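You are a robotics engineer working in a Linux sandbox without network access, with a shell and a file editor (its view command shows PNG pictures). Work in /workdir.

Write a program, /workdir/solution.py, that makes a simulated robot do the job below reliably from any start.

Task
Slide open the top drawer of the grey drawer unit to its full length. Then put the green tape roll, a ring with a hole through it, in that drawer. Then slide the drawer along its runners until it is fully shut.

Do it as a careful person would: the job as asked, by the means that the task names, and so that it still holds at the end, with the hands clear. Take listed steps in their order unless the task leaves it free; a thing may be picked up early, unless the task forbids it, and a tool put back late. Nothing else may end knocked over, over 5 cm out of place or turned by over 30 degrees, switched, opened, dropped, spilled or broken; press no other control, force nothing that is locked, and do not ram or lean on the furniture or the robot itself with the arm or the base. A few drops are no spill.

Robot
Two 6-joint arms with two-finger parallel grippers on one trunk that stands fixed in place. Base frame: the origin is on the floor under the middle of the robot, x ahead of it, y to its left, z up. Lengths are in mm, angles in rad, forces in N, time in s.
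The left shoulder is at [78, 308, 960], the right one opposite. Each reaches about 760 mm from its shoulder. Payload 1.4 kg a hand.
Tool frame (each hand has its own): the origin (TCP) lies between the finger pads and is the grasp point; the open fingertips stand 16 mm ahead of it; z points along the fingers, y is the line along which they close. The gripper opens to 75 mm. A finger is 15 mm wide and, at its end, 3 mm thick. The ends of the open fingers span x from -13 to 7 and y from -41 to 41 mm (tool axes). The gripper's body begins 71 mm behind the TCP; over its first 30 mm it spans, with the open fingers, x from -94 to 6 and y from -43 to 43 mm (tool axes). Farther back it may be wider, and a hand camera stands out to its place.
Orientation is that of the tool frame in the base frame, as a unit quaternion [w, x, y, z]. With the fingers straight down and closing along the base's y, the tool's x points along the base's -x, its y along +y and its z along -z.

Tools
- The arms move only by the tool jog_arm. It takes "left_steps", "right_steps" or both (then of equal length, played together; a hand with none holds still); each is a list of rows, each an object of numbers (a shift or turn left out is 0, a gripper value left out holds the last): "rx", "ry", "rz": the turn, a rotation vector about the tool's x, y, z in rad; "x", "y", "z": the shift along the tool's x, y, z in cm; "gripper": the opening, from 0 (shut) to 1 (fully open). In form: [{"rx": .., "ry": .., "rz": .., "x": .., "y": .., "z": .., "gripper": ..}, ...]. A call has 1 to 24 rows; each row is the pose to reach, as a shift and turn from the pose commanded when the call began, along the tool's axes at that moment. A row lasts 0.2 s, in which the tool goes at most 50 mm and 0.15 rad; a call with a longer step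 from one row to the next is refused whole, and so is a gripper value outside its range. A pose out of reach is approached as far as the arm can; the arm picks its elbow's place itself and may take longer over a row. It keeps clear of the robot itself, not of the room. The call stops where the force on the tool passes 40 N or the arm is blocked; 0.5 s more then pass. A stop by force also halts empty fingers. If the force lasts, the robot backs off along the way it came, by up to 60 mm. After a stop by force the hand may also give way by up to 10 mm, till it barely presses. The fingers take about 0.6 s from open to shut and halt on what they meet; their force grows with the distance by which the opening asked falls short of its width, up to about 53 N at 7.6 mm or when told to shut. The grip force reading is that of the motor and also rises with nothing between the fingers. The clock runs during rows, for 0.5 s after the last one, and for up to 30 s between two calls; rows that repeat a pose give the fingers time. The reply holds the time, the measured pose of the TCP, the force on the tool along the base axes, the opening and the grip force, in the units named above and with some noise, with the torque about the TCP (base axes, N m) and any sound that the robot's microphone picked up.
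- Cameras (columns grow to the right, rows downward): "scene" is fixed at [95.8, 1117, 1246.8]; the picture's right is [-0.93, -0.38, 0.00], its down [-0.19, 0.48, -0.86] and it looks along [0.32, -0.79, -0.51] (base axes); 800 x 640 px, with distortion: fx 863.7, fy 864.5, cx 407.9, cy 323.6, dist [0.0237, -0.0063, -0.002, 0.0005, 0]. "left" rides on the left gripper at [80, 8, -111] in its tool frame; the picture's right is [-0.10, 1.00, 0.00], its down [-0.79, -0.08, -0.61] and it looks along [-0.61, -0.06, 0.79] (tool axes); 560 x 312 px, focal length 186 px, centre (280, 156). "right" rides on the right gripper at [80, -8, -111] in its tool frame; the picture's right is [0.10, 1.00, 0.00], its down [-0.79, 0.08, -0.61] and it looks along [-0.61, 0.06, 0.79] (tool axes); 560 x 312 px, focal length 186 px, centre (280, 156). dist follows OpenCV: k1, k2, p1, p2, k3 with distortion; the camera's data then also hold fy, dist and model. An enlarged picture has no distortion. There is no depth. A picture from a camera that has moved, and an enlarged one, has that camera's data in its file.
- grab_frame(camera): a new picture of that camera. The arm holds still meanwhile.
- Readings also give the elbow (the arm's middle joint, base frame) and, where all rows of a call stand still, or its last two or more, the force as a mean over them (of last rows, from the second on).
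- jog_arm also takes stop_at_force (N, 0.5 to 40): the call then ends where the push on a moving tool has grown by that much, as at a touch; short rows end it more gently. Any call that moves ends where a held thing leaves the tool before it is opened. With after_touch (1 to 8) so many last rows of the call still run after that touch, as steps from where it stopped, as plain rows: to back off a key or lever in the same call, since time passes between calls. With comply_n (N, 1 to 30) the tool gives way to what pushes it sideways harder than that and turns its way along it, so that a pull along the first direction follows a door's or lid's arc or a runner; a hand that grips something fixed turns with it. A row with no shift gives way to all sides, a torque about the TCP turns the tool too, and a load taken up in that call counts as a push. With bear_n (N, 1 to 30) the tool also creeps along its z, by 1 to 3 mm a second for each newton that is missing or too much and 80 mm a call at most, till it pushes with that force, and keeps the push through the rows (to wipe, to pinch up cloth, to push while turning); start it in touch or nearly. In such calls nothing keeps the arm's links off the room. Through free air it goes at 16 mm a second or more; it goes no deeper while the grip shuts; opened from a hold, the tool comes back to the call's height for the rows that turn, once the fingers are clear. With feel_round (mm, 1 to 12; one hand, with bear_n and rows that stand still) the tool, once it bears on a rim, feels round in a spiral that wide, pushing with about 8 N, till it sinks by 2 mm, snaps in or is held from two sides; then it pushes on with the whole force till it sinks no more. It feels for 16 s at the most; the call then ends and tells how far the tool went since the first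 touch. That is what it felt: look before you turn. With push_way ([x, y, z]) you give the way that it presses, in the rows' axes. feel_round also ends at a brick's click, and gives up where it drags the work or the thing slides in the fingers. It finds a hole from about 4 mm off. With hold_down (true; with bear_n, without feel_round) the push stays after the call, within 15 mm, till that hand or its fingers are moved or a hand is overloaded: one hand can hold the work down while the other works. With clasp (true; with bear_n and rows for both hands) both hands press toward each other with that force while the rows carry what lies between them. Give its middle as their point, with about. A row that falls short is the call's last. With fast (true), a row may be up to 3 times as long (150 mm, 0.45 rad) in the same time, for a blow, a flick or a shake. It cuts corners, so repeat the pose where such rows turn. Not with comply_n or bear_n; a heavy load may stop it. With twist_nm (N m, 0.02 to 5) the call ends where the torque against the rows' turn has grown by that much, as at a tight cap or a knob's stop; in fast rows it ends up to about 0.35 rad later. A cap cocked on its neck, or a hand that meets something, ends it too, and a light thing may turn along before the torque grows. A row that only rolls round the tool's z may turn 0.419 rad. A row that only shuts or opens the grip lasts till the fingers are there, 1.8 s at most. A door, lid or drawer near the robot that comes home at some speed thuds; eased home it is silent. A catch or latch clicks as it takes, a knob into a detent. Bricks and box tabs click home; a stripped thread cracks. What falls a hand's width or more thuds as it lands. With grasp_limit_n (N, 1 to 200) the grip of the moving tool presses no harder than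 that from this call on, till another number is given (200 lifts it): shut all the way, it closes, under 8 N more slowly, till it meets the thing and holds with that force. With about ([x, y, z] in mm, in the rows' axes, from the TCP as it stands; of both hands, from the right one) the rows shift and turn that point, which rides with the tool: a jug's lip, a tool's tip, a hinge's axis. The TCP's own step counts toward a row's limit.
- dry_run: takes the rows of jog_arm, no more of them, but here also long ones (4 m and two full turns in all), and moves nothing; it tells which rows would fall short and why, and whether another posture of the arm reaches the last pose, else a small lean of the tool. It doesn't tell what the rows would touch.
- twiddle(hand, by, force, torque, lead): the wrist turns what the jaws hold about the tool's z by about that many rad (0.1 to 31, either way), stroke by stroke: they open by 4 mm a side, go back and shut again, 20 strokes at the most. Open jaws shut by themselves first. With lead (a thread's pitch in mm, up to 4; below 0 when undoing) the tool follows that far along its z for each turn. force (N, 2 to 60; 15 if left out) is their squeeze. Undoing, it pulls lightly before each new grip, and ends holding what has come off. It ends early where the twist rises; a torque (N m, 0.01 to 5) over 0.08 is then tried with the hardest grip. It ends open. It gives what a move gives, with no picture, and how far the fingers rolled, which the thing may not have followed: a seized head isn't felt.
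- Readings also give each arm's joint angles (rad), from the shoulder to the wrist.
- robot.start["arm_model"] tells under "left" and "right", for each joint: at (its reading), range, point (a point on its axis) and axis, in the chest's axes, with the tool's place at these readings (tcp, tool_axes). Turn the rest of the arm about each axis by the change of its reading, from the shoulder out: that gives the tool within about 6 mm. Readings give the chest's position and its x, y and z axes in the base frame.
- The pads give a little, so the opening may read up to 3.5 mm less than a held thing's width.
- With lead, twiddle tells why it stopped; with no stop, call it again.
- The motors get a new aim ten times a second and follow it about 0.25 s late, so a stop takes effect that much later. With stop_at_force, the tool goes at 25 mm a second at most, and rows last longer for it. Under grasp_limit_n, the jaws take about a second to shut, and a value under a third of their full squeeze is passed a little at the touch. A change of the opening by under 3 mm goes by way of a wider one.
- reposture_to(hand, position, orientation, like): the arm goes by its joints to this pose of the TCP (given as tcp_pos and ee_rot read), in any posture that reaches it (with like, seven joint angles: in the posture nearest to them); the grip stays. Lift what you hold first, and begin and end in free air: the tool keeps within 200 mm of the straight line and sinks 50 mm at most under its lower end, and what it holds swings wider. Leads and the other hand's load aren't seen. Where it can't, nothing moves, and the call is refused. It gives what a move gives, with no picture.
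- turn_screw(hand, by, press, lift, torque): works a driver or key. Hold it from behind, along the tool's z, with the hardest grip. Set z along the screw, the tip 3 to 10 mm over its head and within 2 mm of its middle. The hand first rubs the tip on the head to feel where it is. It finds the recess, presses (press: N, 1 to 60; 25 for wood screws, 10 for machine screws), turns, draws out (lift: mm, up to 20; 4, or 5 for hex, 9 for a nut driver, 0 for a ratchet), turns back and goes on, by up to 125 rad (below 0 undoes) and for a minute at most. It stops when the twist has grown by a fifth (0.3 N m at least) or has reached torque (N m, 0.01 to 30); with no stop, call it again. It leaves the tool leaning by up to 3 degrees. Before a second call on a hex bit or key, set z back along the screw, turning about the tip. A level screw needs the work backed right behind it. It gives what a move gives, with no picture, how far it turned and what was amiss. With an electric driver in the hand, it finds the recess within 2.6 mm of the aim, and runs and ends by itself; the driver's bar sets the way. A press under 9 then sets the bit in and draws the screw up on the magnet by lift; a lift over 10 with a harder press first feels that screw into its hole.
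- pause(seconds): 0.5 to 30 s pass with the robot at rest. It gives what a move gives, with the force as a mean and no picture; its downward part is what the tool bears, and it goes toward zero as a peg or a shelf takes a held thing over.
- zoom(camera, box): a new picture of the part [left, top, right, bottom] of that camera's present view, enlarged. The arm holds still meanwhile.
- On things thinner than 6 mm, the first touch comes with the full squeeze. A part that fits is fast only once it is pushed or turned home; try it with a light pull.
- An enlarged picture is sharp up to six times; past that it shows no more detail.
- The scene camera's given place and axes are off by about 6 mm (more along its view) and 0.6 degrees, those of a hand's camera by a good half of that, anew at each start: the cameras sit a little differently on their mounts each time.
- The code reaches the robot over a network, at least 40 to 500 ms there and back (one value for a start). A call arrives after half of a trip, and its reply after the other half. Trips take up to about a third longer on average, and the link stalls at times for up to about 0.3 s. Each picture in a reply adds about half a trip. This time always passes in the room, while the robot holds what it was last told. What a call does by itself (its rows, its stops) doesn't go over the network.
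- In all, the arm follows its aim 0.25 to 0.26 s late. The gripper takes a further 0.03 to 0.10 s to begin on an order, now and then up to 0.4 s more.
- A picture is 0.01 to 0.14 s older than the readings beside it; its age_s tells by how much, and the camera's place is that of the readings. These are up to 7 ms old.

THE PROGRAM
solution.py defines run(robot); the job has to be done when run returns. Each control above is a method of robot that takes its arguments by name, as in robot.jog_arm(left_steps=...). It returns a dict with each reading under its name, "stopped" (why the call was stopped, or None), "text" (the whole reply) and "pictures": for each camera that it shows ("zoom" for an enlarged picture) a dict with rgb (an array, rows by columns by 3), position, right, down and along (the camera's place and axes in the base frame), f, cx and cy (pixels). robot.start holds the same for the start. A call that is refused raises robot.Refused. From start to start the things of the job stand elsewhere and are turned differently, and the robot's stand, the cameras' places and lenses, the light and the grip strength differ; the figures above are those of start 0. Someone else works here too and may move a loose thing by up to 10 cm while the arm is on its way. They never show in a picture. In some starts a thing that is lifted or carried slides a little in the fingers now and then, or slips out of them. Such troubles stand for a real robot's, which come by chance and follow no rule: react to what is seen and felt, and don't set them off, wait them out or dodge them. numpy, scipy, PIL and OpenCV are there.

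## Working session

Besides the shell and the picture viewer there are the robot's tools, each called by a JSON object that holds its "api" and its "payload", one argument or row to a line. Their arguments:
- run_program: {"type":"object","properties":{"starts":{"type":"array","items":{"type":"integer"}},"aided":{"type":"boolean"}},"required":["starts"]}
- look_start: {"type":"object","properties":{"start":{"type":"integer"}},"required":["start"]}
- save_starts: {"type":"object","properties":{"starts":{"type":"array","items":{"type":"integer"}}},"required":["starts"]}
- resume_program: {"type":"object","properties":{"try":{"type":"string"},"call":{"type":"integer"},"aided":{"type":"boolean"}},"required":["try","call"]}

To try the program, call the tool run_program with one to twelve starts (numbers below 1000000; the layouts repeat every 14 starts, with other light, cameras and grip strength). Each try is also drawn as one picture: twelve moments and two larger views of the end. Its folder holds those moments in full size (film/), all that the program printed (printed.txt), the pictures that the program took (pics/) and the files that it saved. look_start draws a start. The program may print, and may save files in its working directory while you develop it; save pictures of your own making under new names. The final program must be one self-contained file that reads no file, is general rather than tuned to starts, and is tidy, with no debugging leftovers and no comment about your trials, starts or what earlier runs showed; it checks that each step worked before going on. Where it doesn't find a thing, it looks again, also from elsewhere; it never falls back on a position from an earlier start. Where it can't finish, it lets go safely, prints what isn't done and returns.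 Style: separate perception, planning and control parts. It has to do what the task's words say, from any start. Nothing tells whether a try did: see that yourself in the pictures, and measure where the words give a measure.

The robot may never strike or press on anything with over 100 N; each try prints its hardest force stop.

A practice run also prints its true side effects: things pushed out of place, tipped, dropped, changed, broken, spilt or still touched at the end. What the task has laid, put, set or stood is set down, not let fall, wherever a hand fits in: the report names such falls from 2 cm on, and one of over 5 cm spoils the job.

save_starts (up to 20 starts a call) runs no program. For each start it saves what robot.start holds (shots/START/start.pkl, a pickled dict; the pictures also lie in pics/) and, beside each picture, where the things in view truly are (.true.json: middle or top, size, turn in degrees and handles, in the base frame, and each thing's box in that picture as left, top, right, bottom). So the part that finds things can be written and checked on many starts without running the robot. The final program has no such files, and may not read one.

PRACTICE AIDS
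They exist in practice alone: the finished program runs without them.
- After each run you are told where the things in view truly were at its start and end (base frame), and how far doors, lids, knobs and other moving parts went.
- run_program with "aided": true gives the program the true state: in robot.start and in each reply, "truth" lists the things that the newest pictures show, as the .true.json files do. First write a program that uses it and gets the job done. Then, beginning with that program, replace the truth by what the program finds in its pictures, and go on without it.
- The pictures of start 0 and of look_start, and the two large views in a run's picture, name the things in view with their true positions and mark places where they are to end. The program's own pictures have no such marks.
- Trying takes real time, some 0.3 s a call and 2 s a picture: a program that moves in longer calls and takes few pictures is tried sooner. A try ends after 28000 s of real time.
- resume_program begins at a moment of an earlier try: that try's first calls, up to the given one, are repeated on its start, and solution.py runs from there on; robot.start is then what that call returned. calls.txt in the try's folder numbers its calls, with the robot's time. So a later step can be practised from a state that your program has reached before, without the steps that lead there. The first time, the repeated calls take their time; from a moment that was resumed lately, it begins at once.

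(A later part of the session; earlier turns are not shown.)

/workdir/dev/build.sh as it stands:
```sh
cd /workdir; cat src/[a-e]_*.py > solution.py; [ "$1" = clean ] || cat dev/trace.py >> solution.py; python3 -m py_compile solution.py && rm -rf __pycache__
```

```bash
cd /workdir && cat src/d_ctl.py && cat dev/trace.py
```

```text
# ======================================================================================
# Control
# ======================================================================================

class Arm:
    """One arm with its camera. Poses here are as the motors read them, in the base frame."""

    def __init__(self, robot, side):
        self.robot, self.side = robot, side
        self.mount_error = np.zeros(3)
        self.finger_views = []
        self._read(robot.start)
        self.home = self.tool
        self.size = robot.start["pictures"][side]["rgb"].shape[1::-1]

    def _read(self, reply):
        w, x, y, z = reply[f"{self.side}_ee_rot"]
        self.tool = pose(Rotation.from_quat([x, y, z, w]).as_matrix(), reply[f"{self.side}_tcp_pos"])
        self.force = np.array(reply[f"{self.side}_contact_force"], float)
        self.width = reply[f"{self.side}_gripper_width"]

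    def _steps(self, poses, width=None):
        rows = []
        for step in inverse(self.tool) @ np.reshape(poses, (-1, 4, 4)):
            values = [*step[:3, 3] / 10, *turn_vector(step[:3, :3])]
            rows.append(dict(zip(("x", "y", "z", "rx", "ry", "rz"), map(float, values))))
            if width is not None:
                rows[-1]["gripper"] = width / FULL_OPENING
        return {f"{self.side}_steps": rows}

    def follow(self, poses, width=None, **options):
        """Pass through poses, one a row. Raises Trouble where the robot stops the move."""
        for first in range(0, len(poses), 24):
            reply = self.robot.jog_arm(**self._steps(poses[first:first + 24], width), **options)
            self._read(reply)
            if reply["stopped"]:
                raise Trouble(f"the {self.side} arm was stopped: {reply['stopped']}")

    def can_pass(self, stops):
        return "fall short" not in self.robot.dry_run(**self._steps(stops))["text"]

    def move(self, stops, step=30.0, within=6.0, width=None):
        """Go in straight lines through stops, and correct what the soft joints leave over."""
        self.follow(np.concatenate([line_of_poses(a, b, step) for a, b in zip([self.tool] + stops, stops)]), width)
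        for _ in range(3):
            distance, angle = gap_between(self.tool, stops[-1])
            if distance <= within and angle <= 0.03:
                return
            if distance > 40:
                break
            self.follow(line_of_poses(self.tool, stops[-1], step))
        if gap_between(self.tool, stops[-1])[0] > within + 10:
            raise Trouble(f"the {self.side} arm did not reach its goal")

    def nudge(self, by, step=5.0):
        """Shift the command, whatever the tool makes of it."""
        self.follow(line_of_poses(self.tool, shifted(self.tool, by), step))

    def set_fingers(self, width):
        self.follow([self.tool], width)
        return self.width

    def view(self, around=None, times=1.0):
        """A picture of the whole view, or enlarged around a pixel."""
        half = np.array(self.size) / 2
        middle = half if around is None else np.clip(around, half / times, 2 * half - half / times)
        box = [int(round(v)) for v in (*middle - half / times, *middle + half / times)]
        picture = self.robot.zoom(camera=self.side, box=box)["pictures"]["zoom"]
        if around is None and self.width > FULL_OPENING - 1 and len(self.finger_views) < 4:
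            self.finger_views.append(View(picture, self.tool))
            self.mount_error = mount_error(self.finger_views)
        return View(picture, self.tool, self.mount_error, self.width)




# ---- development trace ----
import pickle as _pk, time as _tm
np.set_printoptions(precision=1, suppress=True, linewidth=170)
_LOG=open('trace.txt','w'); _REC=[]; _JOB=[]
def _log(*a): print(*a,file=_LOG,flush=True)
def _truth(r):
    t=r.get('truth') or []; t=t['things'] if isinstance(t,dict) else t
    return {x['name']+('' if x['name']!='insulating tape' else str(x['centre'])):x for x in t}
class _Spy:
    def __init__(s,robot): s._r=robot; s.start=robot.start; s.Refused=robot.Refused; s.n=0; s.truth=None
    def __getattr__(s,name):
        def call(**k):
            s.n+=1; r=getattr(s._r,name)(**k)
            if name=='jog_arm':
                side='left' if 'left_steps' in k else 'right'; rows=k[side+'_steps']; l=rows[-1]
                ex=[x for x in r['text'].split('\n') if not x.startswith(('left_','right_','t:','chest')) and 'joints allow' not in x]
                U=_JOB[0].survey.unit
                _log(s.n,'t%.0f'%r['t'],side[0],len(rows),'d',np.array([l['x'],l['y'],l['z']])*10,'->',apply(inverse(U),r[side+'_tcp_pos']),'F',U[:3,:3].T@r[side+'_contact_force'],'w',r[side+'_gripper_width'],r['stopped'] or '',ex or '')
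            elif name=='dry_run':
                if 'short' in r['text']: _log(s.n,'dry',r['text'])
            else: s.truth=_truth(r)
            return r
        return call
def _wrap(name,show):
    f=globals()[name]
    def g(*a,**k):
        r=f(*a,**k); show(r,*a,**k); return r
    globals()[name]=g
def _pack(v): return dict(png=cv2.imencode('.png',v.rgb)[1],**{k:x for k,x in vars(v).items() if k not in('rgb','shade','hidden')},hid=cv2.imencode('.png',v.hidden)[1])
def _fit(r,v,guess,*d):
    j=_JOB[0]
    if j.side is None: return
    now=j.robot.truth.get('top drawer unit drawer',{}).get('now')
    _REC.append(dict(n=j.robot.n,kind='unit',view=_pack(v),guess=vars(guess),doubt=d,fit=r and vars(r)))
    c=r.change_from(guess) if r else np.zeros(7)
    _log(j.robot.n,'  FIT',r and 'score %.0f share %.2f open %.1f'%(r.score,r.share,r.opening),'true',now,'chg',np.degrees(c[:3]),c[3:],'yaw %.1f'%np.degrees(azimuth_of(j.survey.unit[:,0])),'mount',j.arm.mount_error)
def _tape(r,v,cam,*a):
    j=_JOB[0]; _REC.append(dict(n=j.robot.n,kind='tape',view=_pack(v),cam=cam,args=a,fit=r and vars(r)))
    tr=[(apply(inverse(j.survey.unit),x['centre']),x['tilt']) for k,x in j.robot.truth.items() if k.startswith('insul')]
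    _log(j.robot.n,'  TAPE',r and (r.centre,r.axis.round(2).tolist()),'true',*tr)
def _held(r,v,guess):
    j=_JOB[0]; _REC.append(dict(n=j.robot.n,kind='held',view=_pack(v),guess=vars(guess),fit=r and vars(r)))
    _log(j.robot.n,'  HELD',r and (r.centre,r.axis.round(2).tolist()),'guess',guess.centre,guess.axis.round(2).tolist())
_wrap('fit_unit',_fit); _wrap('find_tape',_tape); _wrap('find_held_tape',_held)
def _note(cls,name):
    f=getattr(cls,name)
    def g(s,*a,**k):
        _log('>>',name,*[x for x in a if np.isscalar(x)])
        try: r=f(s,*a,**k)
        except Trouble as e: _log('!!',name,e); raise
        if isinstance(r,Hold): _log('   ',s.side,r.low,r.high,r.origin[:3,3],r.origin[:3,2].round(2).tolist())
        if isinstance(r,np.ndarray) and r.ndim==2: _log('   ',s.side,r[:3,3],'lean %.0f az %.0f'%(np.degrees(np.arccos(min(1,-r[2,2]))),np.degrees(azimuth_of(-r[:,0]))))
        return r
    setattr(cls,name,g)
for _n in('stroke','take_hold','slide_home','survey_drawer','locate_tape','drag_nearer','pick','lay_in_drawer','lower_onto','clear_hand'): _note(Job,_n)
for _n in('handle_hold','wall_hold','grasp','hook','set_down'): _note(Planner,_n)
def run(robot):
    j=Job(_Spy(robot)); _JOB.append(j)
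    try: j.run()
    finally:
        _pk.dump(dict(rec=_REC,tray=vars(j.tray),unit=j.survey.unit),open('rec.pkl','wb')); _log('cpu',_tm.process_time())
```

```bash
cd /workdir && cat src/e_job.py
```

```text
# ======================================================================================
# The job
# ======================================================================================

class Job:
    """The steps of the job. Poses here are in the unit frame."""

    def __init__(self, robot):
        self.robot = robot
        self.survey = Survey()
        self.arms = {side: Arm(robot, side) for side in ("left", "right")}
        chest = np.array(robot.start["chest position"])
        self.planners = {side: Planner(side, ArmModel(robot.start["arm_model"][side], chest), self.survey)
                         for side in self.arms}
        self.side, self.parked = None, set()
        self.opening, self.opening_doubt = 0.0, 0.1
        self.tray = TrayMap()
        self.wide_view = None
        self.held = None

    # ---- The working arm ----

    @property
    def arm(self):
        return self.arms[self.side]

    @property
    def planner(self):
        return self.planners[self.side]

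    @property
    def tool(self):
        return self.survey.in_unit(self.side, self.arm.tool)

    def move(self, *stops, **options):
        self.arm.move([self.survey.as_read(self.side, stop) for stop in stops], **options)

    def travel(self, goal, width=None):
        """Go to a pose by a way that keeps clear of the unit and of the robot itself."""
        for stops in self.planner.ways(self.tool, goal, self.opening, max(width or 0, self.arm.width)):
            if self.arm.can_pass(self.survey.as_read(self.side, np.array(stops))):
                return self.move(*stops, width=width)
        raise Trouble(f"no clear way for the {self.side} arm")

    def park(self, side):
        """Fold an arm up over the platform, toward where it pointed at first."""
        arm, base = self.arms[side], self.planners[side].model.base
        if side == self.side:
            self.travel(self.survey.in_unit(side, arm.home))
        facing = azimuth_of(arm.home[:3, 3] - base)
        lifted = shifted(arm.tool, Z * max(0.0, 900 - arm.tool[2, 3]))
        arm.move([lifted, pose(leaning(facing, 0.0), base + 200 * heading(facing) + 40 * Z)], 45.0, 30.0)
        self.parked.add(side)

    def use(self, side):
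        for other in set(self.arms) - {side} - self.parked:
            self.park(other)
        self.side = side
        if side in self.parked:
            self.arm.move([shifted(self.arm.home, Z * 100), self.arm.home], within=30.0)
            self.parked.remove(side)

    def plan_with_either(self, plan):
        """Make a plan with the working arm or else the other one, and take that arm."""
        for side in sorted(self.arms, key=lambda side: side != self.side):
            result = plan(self.planners[side])
            if result is not None:
                self.use(side)
                return result
        return None

    # ---- Looking ----

    def look(self):
        """Take a picture and fit the unit to it. Tells whether the fit is good."""
        self.wide_view = view = self.arm.view()
        doubts = (0.03, 8.0) if self.side in self.survey.errors else (0.06, 22.0)
        fit = fit_unit(view, UnitFit(self.tool, self.opening), *doubts, self.opening_doubt)
        if fit is None or fit.score < 35 or fit.share < 0.5:
            return False
        self.survey.add(self.side, view.tool, fit.tool)
        self.opening = fit.opening
        return True

    def look_from(self, goal, width=None):
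        """Go to a pose and look; if the unit is not made out, again from close by."""
        for aside in ((0, 0, 0), (0, 0, 25), (15, 20, 45), (15, -20, 45)):
            self.travel(shifted(goal, aside), width)
            if self.look():
                return
        raise Trouble("the drawer unit was not made out")

    def find_unit(self):
        for swing, lean in ((0.0, 0.0), (0.0, 0.3), (0.6, 0.2), (-0.6, 0.2), (0.0, -0.25)):
            sightings = []
            for side, arm in self.arms.items():
                if swing or lean:
                    arm.move([pose(leaning(swing, lean), arm.home[:3, 3] + 30 * Z)], within=40.0)
                view = arm.view()
                sightings.append((search_unit(view) or UnitFit(view.tool, 0.0), side, view.tool))
            fit, side, reading = max(sightings, key=lambda entry: entry[0].score * entry[0].share)
            if fit.score > 45 and fit.share > 0.6:
                self.survey.add(side, reading, fit.tool)
                self.survey.errors.clear()
                return
        raise Trouble("the drawer unit was not found")

    def survey_drawer(self, places=(0.45,)):
        """Look down on the open drawer with the picture's long side along it."""
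        side = np.sign(self.planner.base()[1])
        for share in places:
            options = [pose(leaning(-np.pi / 2 * s, 0.0), (x, y * s, z))
                       for z in (750, 720, 690) for s in (side, -side) for y in (50, 20, 80)
                       for x in share * TRAY_FRONT + share * self.opening + np.array([0, -30, 30, -60, 60])]
            good = self.planner.margins(options, self.opening, 0.0) > 10
            if not good.any():
                raise Trouble("no place to look into the drawer from")
            self.look_from(options[good.argmax()], 0.0)
            if self.opening > TRAVEL - 10 and not self.tape_in_drawer():
                self.tray.add(self.wide_view, self.tool @ self.wide_view.mount)
        self.opening_doubt = 2.0

    def tape_in_view(self, view):
        return find_tape(view, self.tool @ view.mount, self.opening)

    def tape_in_drawer(self):
        tape = self.tape_in_view(self.wide_view)
        return tape is not None and tape.centre[2] < TRAY_RIM

    def locate_tape(self):
        """Find the roll: from here, by the scene camera, then from over the top and the tray."""
        tape = self.tape_in_view(self.arm.view())
        if tape is None:
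            rows, columns = self.robot.start["pictures"]["scene"]["rgb"].shape[:2]
            view = View(self.robot.zoom(camera="scene", box=[0, 0, columns, rows])["pictures"]["zoom"])
            tape = find_tape(view, inverse(self.survey.unit) @ view.camera, self.opening)
        for target in ((-150, 0, TOP), (100, 0, TRAY_FLOOR), (-250, 0, TOP), (280, 0, TRAY_FLOOR)):
            if tape is not None:
                break
            facing = self.planner.facing(target)
            goal = self.planner.view_of(np.array(target), self.opening, 370.0, facing + np.array([0, 0.5, -0.5]))
            if goal is not None:
                self.travel(goal, FULL_OPENING)
                self.look()
                tape = self.tape_in_view(self.wide_view)
        if tape is None:
            raise Trouble("the green tape roll was not found")
        return tape

    def close_view(self, point):
        """An enlarged picture around a point given in the tool frame."""
        return self.arm.view(self.wide_view.project(self.wide_view.mount, point), 2.0)

    def sight_tape(self, expected):
        """The roll seen from close by. Raises Trouble if it is not about where expected."""
        tape = self.tape_in_view(self.close_view(apply(inverse(self.tool), expected.centre)))
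        if tape is None or np.linalg.norm(tape.centre - expected.centre) > 30:
            raise Trouble("the roll is not where it was seen")
        return tape

    # ---- Sliding the drawer ----

    def take_hold(self, hold, x):
        """Grip the drawer at a place along a hold. x counts from the panel if it is the handle's."""
        def goal():
            return hold.at(self.opening if x is None else x)

        if self.side not in self.survey.errors or x is None:
            self.look_from(backed(goal(), 130), FULL_OPENING)
        self.look_from(backed(goal(), 55), hold.width)
        self.move(backed(goal(), 28), step=12.0, within=2.5)
        self.move(goal(), step=8.0, within=3.0)
        if not 7 < self.arm.set_fingers(0.0) < 18:
            self.let_go(hold)
            raise Trouble("the grip on the drawer missed")

    def let_go(self, hold):
        self.arm.set_fingers(hold.width)
        self.move(backed(self.tool, 55), step=15.0)

    def slide(self, distance, step):
        """Shift the hand that holds the drawer along the runners. Gives how far it went."""
        way, before = self.survey.unit[:3, 0], self.arm.tool[:3, 3]
        try:
            self.arm.nudge(way * distance, step)
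        finally:
            went = (self.arm.tool[:3, 3] - before) @ way
            self.opening = float(np.clip(self.opening + went, 0, TRAVEL))
            self.opening_doubt = 8.0
        if self.arm.width < 5:
            raise Trouble("the drawer slipped from the fingers")
        return went

    def slide_home(self, sense, firm=22.0):
        """Ease the drawer against an end of its travel, then take the strain off."""
        lag = 0.0
        for _ in range(16):
            lag += 4.0 - sense * self.slide(4.0 * sense, 2.0)
            if -sense * self.arm.force @ self.survey.unit[:3, 0] > firm:
                break
        self.arm.nudge(-sense * 0.7 * max(lag, 0) * self.survey.unit[:3, 0])

    def stroke(self, sense):
        """One stroke out (sense 1) or in (-1). Tells whether it went to the end of the travel."""
        end = TRAVEL if sense > 0 else 0.0
        handles = {side: planner.handle_hold() for side, planner in self.planners.items()}
        side = max(handles, key=lambda side: handles[side].high + 60 * (side == self.side) if handles[side] else -1)
        hold = handles[side]
        if hold is None:
            raise Trouble("the handle is out of reach")
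        if self.opening < hold.high - 40 * (sense > 0):
            self.use(side)
            start, room = None, hold.high - self.opening if sense > 0 else np.inf
        else:
            to_handle = self.opening - hold.high + 25
            hold = self.plan_with_either(self.long_wall_hold)
            if hold is None:
                raise Trouble("the drawer's walls are out of reach")
            start = hold.low if sense > 0 else min(hold.high, TRAY_FRONT + self.opening - 30)
            room = hold.high - hold.low if sense > 0 else min(start - hold.low, max(to_handle, 30))
        self.take_hold(hold, start)
        try:
            to_end = abs(end - self.opening) + 12 < room
            if self.opening < 15 and sense > 0:
                room -= self.slide(40.0, 2.0)
            distance = abs(end - self.opening) - 18 if to_end else min(room, abs(end - self.opening) - 30)
            if distance > 0:
                self.slide(sense * distance, 10.0)
            if to_end:
                self.slide_home(sense)
        finally:
            self.let_go(hold)
        return to_end

    @staticmethod
    def long_wall_hold(planner):
        hold = planner.wall_hold()
        return hold if hold and hold.high - hold.low >= 60 else None

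    def open_drawer(self):
        while not self.stroke(1):
            pass
        self.survey_drawer((0.5, 0.22))
        if self.opening < TRAVEL - 8:
            raise Trouble(f"the drawer is only {self.opening:.0f} mm open")
        self.opening, self.opening_doubt = TRAVEL, 1.0

    def shut_drawer(self):
        while not self.stroke(-1):
            pass
        self.opening_doubt = 5.0
        self.look_from(self.tool)
        if self.opening > 2.5:
            raise Trouble(f"the drawer is still {self.opening:.0f} mm open")

    # ---- Moving the roll ----

    def drag_nearer(self, tape):
        """Draw a roll that lies too far for a grasp closer, with the fingertips in its hole."""
        hook = self.plan_with_either(lambda planner: planner.hook(tape.centre))
        if hook is None:
            raise Trouble("the roll is out of reach")
        self.travel(backed(hook, 60), 0.0)
        self.look()
        for distance in (25.0, 6.0):
            tape = self.sight_tape(tape)
            hook = self.planner.hook(tape.centre)
            if hook is None:
                raise Trouble("the roll is out of reach")
            self.move(shifted(backed(hook, distance - 6), Z * 4), step=10.0, within=2.5)
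        spot = self.planner.nearer_spot(tape.centre)
        if spot is None:
            raise Trouble("no spot on the unit is in easy reach")
        here = self.arm.tool
        way = line_of_poses(here, shifted(here, self.survey.unit[:3, :3] @ (spot - tape.centre)), 5.0)[:18]
        try:
            self.arm.follow(np.concatenate([[here] * 6, way]), bear_n=4.0, push_way=list(-here[2, :3]))
        finally:
            self.move(shifted(self.tool, Z * 25), backed(shifted(self.tool, Z * 25), 40), step=10.0)

    def pick(self, tape):
        """Grasp the roll and lift it a little. Tells whether it was near enough for that."""
        tray = self.tray if tape.centre[2] < TRAY_RIM else None
        grasp = self.plan_with_either(lambda planner: planner.grasp(tape.centre, tray=tray))
        if grasp is None:
            return False
        self.travel(backed(grasp, 70), FULL_OPENING)
        self.look()
        axes, offset = grasp[:3, :3], grasp[:3, 3] - tape.centre
        try:
            for distance in (28.0, 0.0):
                tape = self.sight_tape(tape)
                grasp = pose(axes, tape.centre + offset)
                if not self.planner.free(grasp, TRAVEL, stretch=Planner.FULL_STRETCH)[0]:
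                    raise Trouble("the roll has to be grasped another way")
                self.move(backed(grasp, distance), step=8.0, within=2.0)
            held = self.sight_tape(tape).seen_from(inverse(self.tool))
            if np.linalg.norm(held.centre - apply(inverse(grasp), tape.centre)) > 9:
                raise Trouble("the roll is not well between the fingers")
            if self.arm.set_fingers(0.0) < 2 * TAPE_RADIUS - 9:
                raise Trouble("the grasp on the roll missed")
        except Trouble:
            self.release()
            raise
        self.held = Tape(held.centre * (1, 0, 1), held.axis)
        self.carry(shifted(self.tool, Z * 16), step=5.0)
        return True

    def carry(self, *stops, **options):
        """Move with the roll, and see how it sits in the fingers then."""
        try:
            self.move(*stops, **options)
        finally:
            if self.arm.width < TAPE_RADIUS:
                self.held = None
        if self.held is None:
            raise Trouble("the roll slipped from the fingers")
        self.held = find_held_tape(self.close_view(self.held.centre), self.held) or self.held

    def release(self):
        self.arm.set_fingers(FULL_OPENING)
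        self.held = None
        above = shifted(self.tool, Z * 25)
        self.move(above, backed(above, 45), step=10.0)

    def lower_onto(self, floor):
        tape = self.held.seen_from(self.tool)
        self.move(shifted(self.tool, Z * (floor - 2 + tape.half_height() - tape.centre[2])), step=5.0)
        self.release()

    def lay_in_drawer(self):
        rest = self.planner.set_down(self.tool[:3, :3], self.held, self.tray)
        if rest is None:
            raise Trouble("no free place in the drawer is in reach")
        here = self.tool
        over = shifted(rest, Z * (max(here[2, 3], rest[2, 3] + 80) - rest[2, 3]))
        self.carry(pose(here[:3, :3], (*here[:2, 3], over[2, 3])), over, shifted(rest, Z * 25), step=18.0)
        self.look()
        self.move(shifted(rest, Z * 15), step=8.0, within=4.0)
        self.lower_onto(TRAY_FLOOR)

    def stow_tape(self):
        for _ in range(4):
            if self.held is not None:
                break
            tape = self.locate_tape()
            if not self.pick(tape):
                if tape.centre[2] < TRAY_RIM:
                    return
                self.drag_nearer(tape)
        if self.held is None:
            raise Trouble("the roll stays out of reach")
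        self.lay_in_drawer()
        if self.locate_tape().centre[2] > TRAY_RIM:
            raise Trouble("the roll is not in the drawer")

    # ---- All steps ----

    def clear_hand(self):
        if self.held is not None:
            self.lower_onto(TOP if self.held.seen_from(self.tool).centre[0] < FRONT else TRAY_FLOOR)
        if self.side is not None:
            self.travel(self.survey.in_unit(self.side, self.arm.home), FULL_OPENING)

    def attempt(self, step, tries):
        for _ in range(tries):
            try:
                step()
                return True
            except (Trouble, self.robot.Refused) as trouble:
                print(f"  {trouble}")
        return False

    def run(self):
        steps = [("find the drawer unit", self.find_unit, 1),
                 ("open the top drawer fully", self.open_drawer, 4),
                 ("put the green tape roll in the drawer", self.stow_tape, 8),
                 ("shut the drawer", self.shut_drawer, 4)]
        while steps and self.attempt(*steps[0][1:]):
            print(f"Done: {steps.pop(0)[0]}")
        self.attempt(self.clear_hand, 2)
        for name, _, _ in steps:
            print(f"Not done: {name}")


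def run(robot):
    Job(robot).run()
```

```bash
cd /workdir && sh dev/build.sh && wc solution.py
```

```text
 1337  7235 63928 solution.py
```

{"api": "run_program", "payload": {
  "starts": [0,7],
  "aided": true
}}

```text
start 0: the program ran to its end; ended at 51 s after 48 calls; force stops 0; side effects: none; picture: runs/008_start0/film.png
truly, at the start (base frame, mm): top drawer unit drawer middle [647.0, 435.0, 503.0], slid to 0.0 (shut 0.0, open 455.0); insulating tape middle [507.0, 539.0, 609.0], turned -120.0 degrees; pliers middle [158.0, 615.0, 758.0], turned 15.0 degrees; test key middle [267.0, 755.0, 769.0], slid to -0.0 (shut 0.0, open 2.0); cell tester middle [232.0, 763.0, 759.0], turned -45.0 degrees; pencil middle [321.0, 781.0, 754.0], turned -37.0 degrees; parts scale middle [-7.0, 467.0, 759.0], turned -45.0 degrees; pen pot middle [410.0, 820.0, 799.0], turned -45.0 degrees
truly, at the end (base frame, mm): top drawer unit drawer middle [414.0, 202.0, 503.0], slid to 329.0 (shut 0.0, open 455.0); insulating tape middle [507.0, 539.0, 609.0], turned -120.0 degrees; top drawer unit drawer inside top [457.0, 245.0, 490.0], turned -45.0 degrees; mini screwdriver middle [347.0, 171.0, 494.0], turned -45.0 degrees; usb stick middle [421.0, 96.0, 495.0], turned -25.0 degrees; mini screwdriver middle [375.0, 199.0, 494.0], turned -42.0 degrees; block battery middle [485.0, 146.0, 515.0], turned -45.0 degrees; insulating tape middle [450.0, 251.0, 500.0], turned -45.0 degrees
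truly, parts that move: top drawer unit drawer slides from 0 (shut) to 455 (open) mm: 0 at the start, 0 to 329 on the way, 329 at the end; test key slides from 0 (shut) to 2 (open) mm: -0 at the start, -0 to -0 on the way, -0 at the end; middle drawer unit drawer slides from 0 (shut) to 455 (open) mm: 0 at the start, 0 to 0 on the way, 0 at the end
Done: find the drawer unit
  no clear way for the left arm
  no clear way for the left arm
  no clear way for the left arm
  no clear way for the left arm
  no clear way for the left arm
  no clear way for the left arm
Not done: open the top drawer fully
Not done: put the green tape roll in the drawer
Not done: shut the drawer

start 7: the program ran to its end; ended at 170 s after 160 calls; force stops 0; side effects: none; picture: runs/008_start7/film.png
truly, at the start (base frame, mm): top drawer unit drawer middle [765.0, -50.0, 503.0], slid to 0.0 (shut 0.0, open 455.0); insulating tape middle [707.0, -76.0, 609.0], turned -124.0 degrees; parts scale tare button middle [239.0, 380.0, 769.0], slid to -0.0 (shut 0.0, open 2.0); parts scale middle [325.0, 435.0, 759.0], turned -90.0 degrees; pliers middle [547.0, 423.0, 758.0], turned -30.0 degrees
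truly, at the end (base frame, mm): top drawer unit drawer middle [332.0, -50.0, 503.0], slid to 432.9 (shut 0.0, open 455.0); insulating tape middle [672.0, -89.0, 609.0], turned -123.0 degrees; top drawer unit drawer inside top [392.0, -50.0, 490.0], turned -90.0 degrees; parts scale tare button middle [239.0, 380.0, 769.0], slid to -0.0 (shut 0.0, open 2.0); block battery middle [342.0, -140.0, 515.0], turned -90.0 degrees; parts scale middle [325.0, 435.0, 759.0], turned -90.0 degrees; usb stick middle [262.0, -130.0, 495.0], turned -70.0 degrees; mini screwdriver middle [376.0, 26.0, 494.0], turned -90.0 degrees; mini screwdriver middle [416.0, 26.0, 494.0], turned -87.0 degrees; insulating tape middle [506.0, 10.0, 500.0], turned -90.0 degrees; pliers middle [547.0, 423.0, 758.0], turned -30.0 degrees
truly, parts that move: top drawer unit drawer slides from 0 (shut) to 455 (open) mm: 0 at the start, 0 to 433 on the way, 432.9 at the end; parts scale tare button slides from 0 (shut) to 2 (open) mm: -0 at the start, -0 to -0 on the way, -0 at the end; middle drawer unit drawer slides from 0 (shut) to 455 (open) mm: 0 at the start, 0 to 0 on the way, 0 at the end; bottom drawer unit drawer slides from 0 (shut) to 455 (open) mm: 0 at the start, 0 to 0 on the way, 0 at the end
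Done: find the drawer unit
  the right arm did not reach its goal
  the drawer is only 444 mm open
Done: open the top drawer fully
  the right arm was stopped: stopped in row 23 (right hand): the arm was blocked (hand on something outside); the commanded pose is now the measured one
  row 1 steps farther than a row can; nothing moved
  no clear way for the right arm
  no clear way for the right arm
  no clear way for the right arm
  no clear way for the right arm
  no clear way for the right arm
  no clear way for the right arm
Not done: put the green tape roll in the drawer
Not done: shut the drawer
```

```bash
cd /workdir && cat runs/008_start0/trace.txt
```

```text
>> stroke 1
>> handle_hold
    left 0.0 325.0 [  0.   0. 516.] [-0.34, 0.0, -0.94]
>> handle_hold
3 t10 r 12 d [ 104.4 -166.4 -114.3] -> [ 494.9   55.1 1000.1] F [-1.5  1.1  0.2] w 74.9  
>> take_hold
5 t13 l 10 d [ -92.5 -202.7  167.8] -> [ 45.3   0.5 641. ] F [ 1.1 -3.5  2.4] w 75.0  
6   FIT score 101 share 0.73 open -0.0 true 0.0 chg [3.9 2.2 4.9] [ 6.6 12.1  0.7 -0. ] yaw -133.5 mount [-2.4  3.2  2.6]
8 t16 l 3 d [13.2  6.3 80.7] -> [ 14.1  -3.7 568.7] F [ 1.2 -1.2  2.6] w 38.0  
9   FIT score 97 share 0.65 open 0.0 true 0.0 chg [ 0.6  0.5 -0.5] [ 0.8 -1.8 -0.3  0. ] yaw -132.9 mount [-2.4  3.2  2.6]
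10 t18 l 3 d [-1.8 -0.1 28.1] -> [  5.4  -1.4 542. ] F [ 1.7 -3.   3.2] w 38.0  
11 t20 l 4 d [-0.4 -0.3 27.6] -> [ -0.9  -3.8 515.7] F [ 2.2 -2.6  3.7] w 38.0  
12 t21 l 1 d [0. 0. 0.] -> [ -2.1  -3.4 515.4] F [ 2.  -2.6  3.1] w 12.2  
13 t26 l 20 d [ -3.3 -38.  -12.1] -> [  4.2  -2.8 514.7] F [-12.3  -0.   -1.2] w 12.2  
14 t31 l 24 d [ -20.8 -220.3  -90.4] -> [263.2 -16.2 522.7] F [-5.1 -2.4 -1.3] w 12.2  
15 t34 l 8 d [-18.7 -57.3 -13.2] -> [319.5 -15.8 525.1] F [-4.7 -4.3  0.2] w 12.2  
16 t35 l 1 d [-0.  0.  0.] -> [330.8  -2.7 522.3] F [ 0.1 -0.4 -2.5] w 37.9  
17 t37 l 4 d [  2.1  -2.6 -54.9] -> [350.7   6.4 563.4] F [ 0.2  2.3 -3.3] w 37.9  ['left hand out of reach, approached as far as the arm can: row 4 (row 4: the arm would meet the other arm; short by 10.0 mm and 0.0 rad)']
18 t38 l 1 d [ 9.5  0.3 -9.2] -> [350.7   6.4 563.4] F [ 1.   1.5 -3.1] w 37.9  ['left hand out of reach, approached as far as the arm can: row 1 (row 1: the arm would meet the other arm; short by 13.0 mm and 0.017 rad)']
19 t39 l 1 d [ 9.5  0.3 -9.2] -> [350.8   6.5 563.5] F [ 0.7  2.6 -4.2] w 37.9  ['left hand out of reach, approached as far as the arm can: row 1 (row 1: the arm would meet the other arm; short by 13.0 mm and 0.017 rad)']
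20 t40 l 1 d [ 9.6  0.3 -9.1] -> [350.8   6.5 563.5] F [ 0.4  2.5 -4. ] w 37.9  ['left hand out of reach, approached as far as the arm can: row 1 (row 1: the arm would meet the other arm; short by 13.0 mm and 0.017 rad)']
>> stroke 1
>> handle_hold
    left 0.0 335.0 [  0.   0. 516.] [-0.34, 0.0, -0.94]
>> handle_hold
>> wall_hold
    left 70.0 255.0 [   0. -172.  536.] [-0.0, 0.0, -1.0]
>> take_hold 70.0
21 dry left hand would fall short: row 1, 2 (row 1: the arm would meet the other arm; short by 350.0 mm and 1.606 rad; another posture of the arm reaches the last pose)
22 dry left hand would fall short: row 1, 2 (row 1: the arm would meet the other arm; short by 238.0 mm and 0.506 rad; another posture of the arm reaches the last pose)
23 dry left hand would fall short: row 1, 2 (row 1: the arm would meet the other arm; short by 297.0 mm and 0.506 rad; another posture of the arm reaches the last pose)
24 dry left hand would fall short: row 1, 2 (row 1: the arm would meet the other arm; short by 271.0 mm and 0.506 rad; another posture of the arm reaches the last pose)
25 dry left hand would fall short: row 1, 2 (row 1: the arm would meet the other arm; short by 324.0 mm and 0.506 rad; another posture of the arm reaches the last pose)
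!! take_hold no clear way for the left arm
!! stroke no clear way for the left arm
>> stroke 1
>> handle_hold
    left 0.0 335.0 [  0.   0. 516.] [-0.34, 0.0, -0.94]
>> handle_hold
>> wall_hold
    left 70.0 255.0 [   0. -172.  536.] [-0.0, 0.0, -1.0]
>> take_hold 70.0
26 dry left hand would fall short: row 1, 2 (row 1: the arm would meet the other arm; short by 350.0 mm and 1.606 rad; another posture of the arm reaches the last pose)
27 dry left hand would fall short: row 1, 2 (row 1: the arm would meet the other arm; short by 238.0 mm and 0.506 rad; another posture of the arm reaches the last pose)
28 dry left hand would fall short: row 1, 2 (row 1: the arm would meet the other arm; short by 297.0 mm and 0.506 rad; another posture of the arm reaches the last pose)
29 dry left hand would fall short: row 1, 2 (row 1: the arm would meet the other arm; short by 271.0 mm and 0.506 rad; another posture of the arm reaches the last pose)
30 dry left hand would fall short: row 1, 2 (row 1: the arm would meet the other arm; short by 324.0 mm and 0.506 rad; another posture of the arm reaches the last pose)
!! take_hold no clear way for the left arm
!! stroke no clear way for the left arm
>> stroke 1
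>> handle_hold
    left 0.0 335.0 [  0.   0. 516.] [-0.34, 0.0, -0.94]
>> handle_hold
>> wall_hold
    left 70.0 255.0 [   0. -172.  536.] [-0.0, 0.0, -1.0]
>> take_hold 70.0
31 dry left hand would fall short: row 1, 2 (row 1: the arm would meet the other arm; short by 350.0 mm and 1.606 rad; another posture of the arm reaches the last pose)
32 dry left hand would fall short: row 1, 2 (row 1: the arm would meet the other arm; short by 238.0 mm and 0.506 rad; another posture of the arm reaches the last pose)
33 dry left hand would fall short: row 1, 2 (row 1: the arm would meet the other arm; short by 297.0 mm and 0.506 rad; another posture of the arm reaches the last pose)
34 dry left hand would fall short: row 1, 2 (row 1: the arm would meet the other arm; short by 271.0 mm and 0.506 rad; another posture of the arm reaches the last pose)
35 dry left hand would fall short: row 1, 2 (row 1: the arm would meet the other arm; short by 324.0 mm and 0.506 rad; another posture of the arm reaches the last pose)
!! take_hold no clear way for the left arm
!! stroke no clear way for the left arm
>> stroke 1
>> handle_hold
    left 0.0 335.0 [  0.   0. 516.] [-0.34, 0.0, -0.94]
>> handle_hold
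>> wall_hold
    left 70.0 255.0 [   0. -172.  536.] [-0.0, 0.0, -1.0]
>> take_hold 70.0
36 dry left hand would fall short: row 1, 2 (row 1: the arm would meet the other arm; short by 350.0 mm and 1.606 rad; another posture of the arm reaches the last pose)
37 dry left hand would fall short: row 1, 2 (row 1: the arm would meet the other arm; short by 238.0 mm and 0.506 rad; another posture of the arm reaches the last pose)
38 dry left hand would fall short: row 1, 2 (row 1: the arm would meet the other arm; short by 297.0 mm and 0.506 rad; another posture of the arm reaches the last pose)
39 dry left hand would fall short: row 1, 2 (row 1: the arm would meet the other arm; short by 271.0 mm and 0.506 rad; another posture of the arm reaches the last pose)
40 dry left hand would fall short: row 1, 2 (row 1: the arm would meet the other arm; short by 324.0 mm and 0.506 rad; another posture of the arm reaches the last pose)
!! take_hold no clear way for the left arm
!! stroke no clear way for the left arm
>> clear_hand
41 dry left hand would fall short: row 1, 2 (row 1: the arm would meet the other arm; short by 297.0 mm and 0.611 rad; another posture of the arm reaches the last pose)
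42 dry left hand would fall short: row 1, 2 (row 1: the arm would meet the other arm; short by 346.0 mm and 0.611 rad; another posture of the arm reaches the last pose)
43 dry left hand would fall short: row 1, 2 (row 1: the arm would meet the other arm; short by 333.0 mm and 0.611 rad; another posture of the arm reaches the last pose)
44 dry left hand would fall short: row 1, 2 (row 1: the arm would meet the other arm; short by 377.0 mm and 0.611 rad; another posture of the arm reaches the last pose)
!! clear_hand no clear way for the left arm
>> clear_hand
45 dry left hand would fall short: row 1, 2 (row 1: the arm would meet the other arm; short by 297.0 mm and 0.611 rad; another posture of the arm reaches the last pose)
46 dry left hand would fall short: row 1, 2 (row 1: the arm would meet the other arm; short by 346.0 mm and 0.611 rad; another posture of the arm reaches the last pose)
47 dry left hand would fall short: row 1, 2 (row 1: the arm would meet the other arm; short by 333.0 mm and 0.611 rad; another posture of the arm reaches the last pose)
48 dry left hand would fall short: row 1, 2 (row 1: the arm would meet the other arm; short by 377.0 mm and 0.611 rad; another posture of the arm reaches the last pose)
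!! clear_hand no clear way for the left arm
cpu 9.011103528
```

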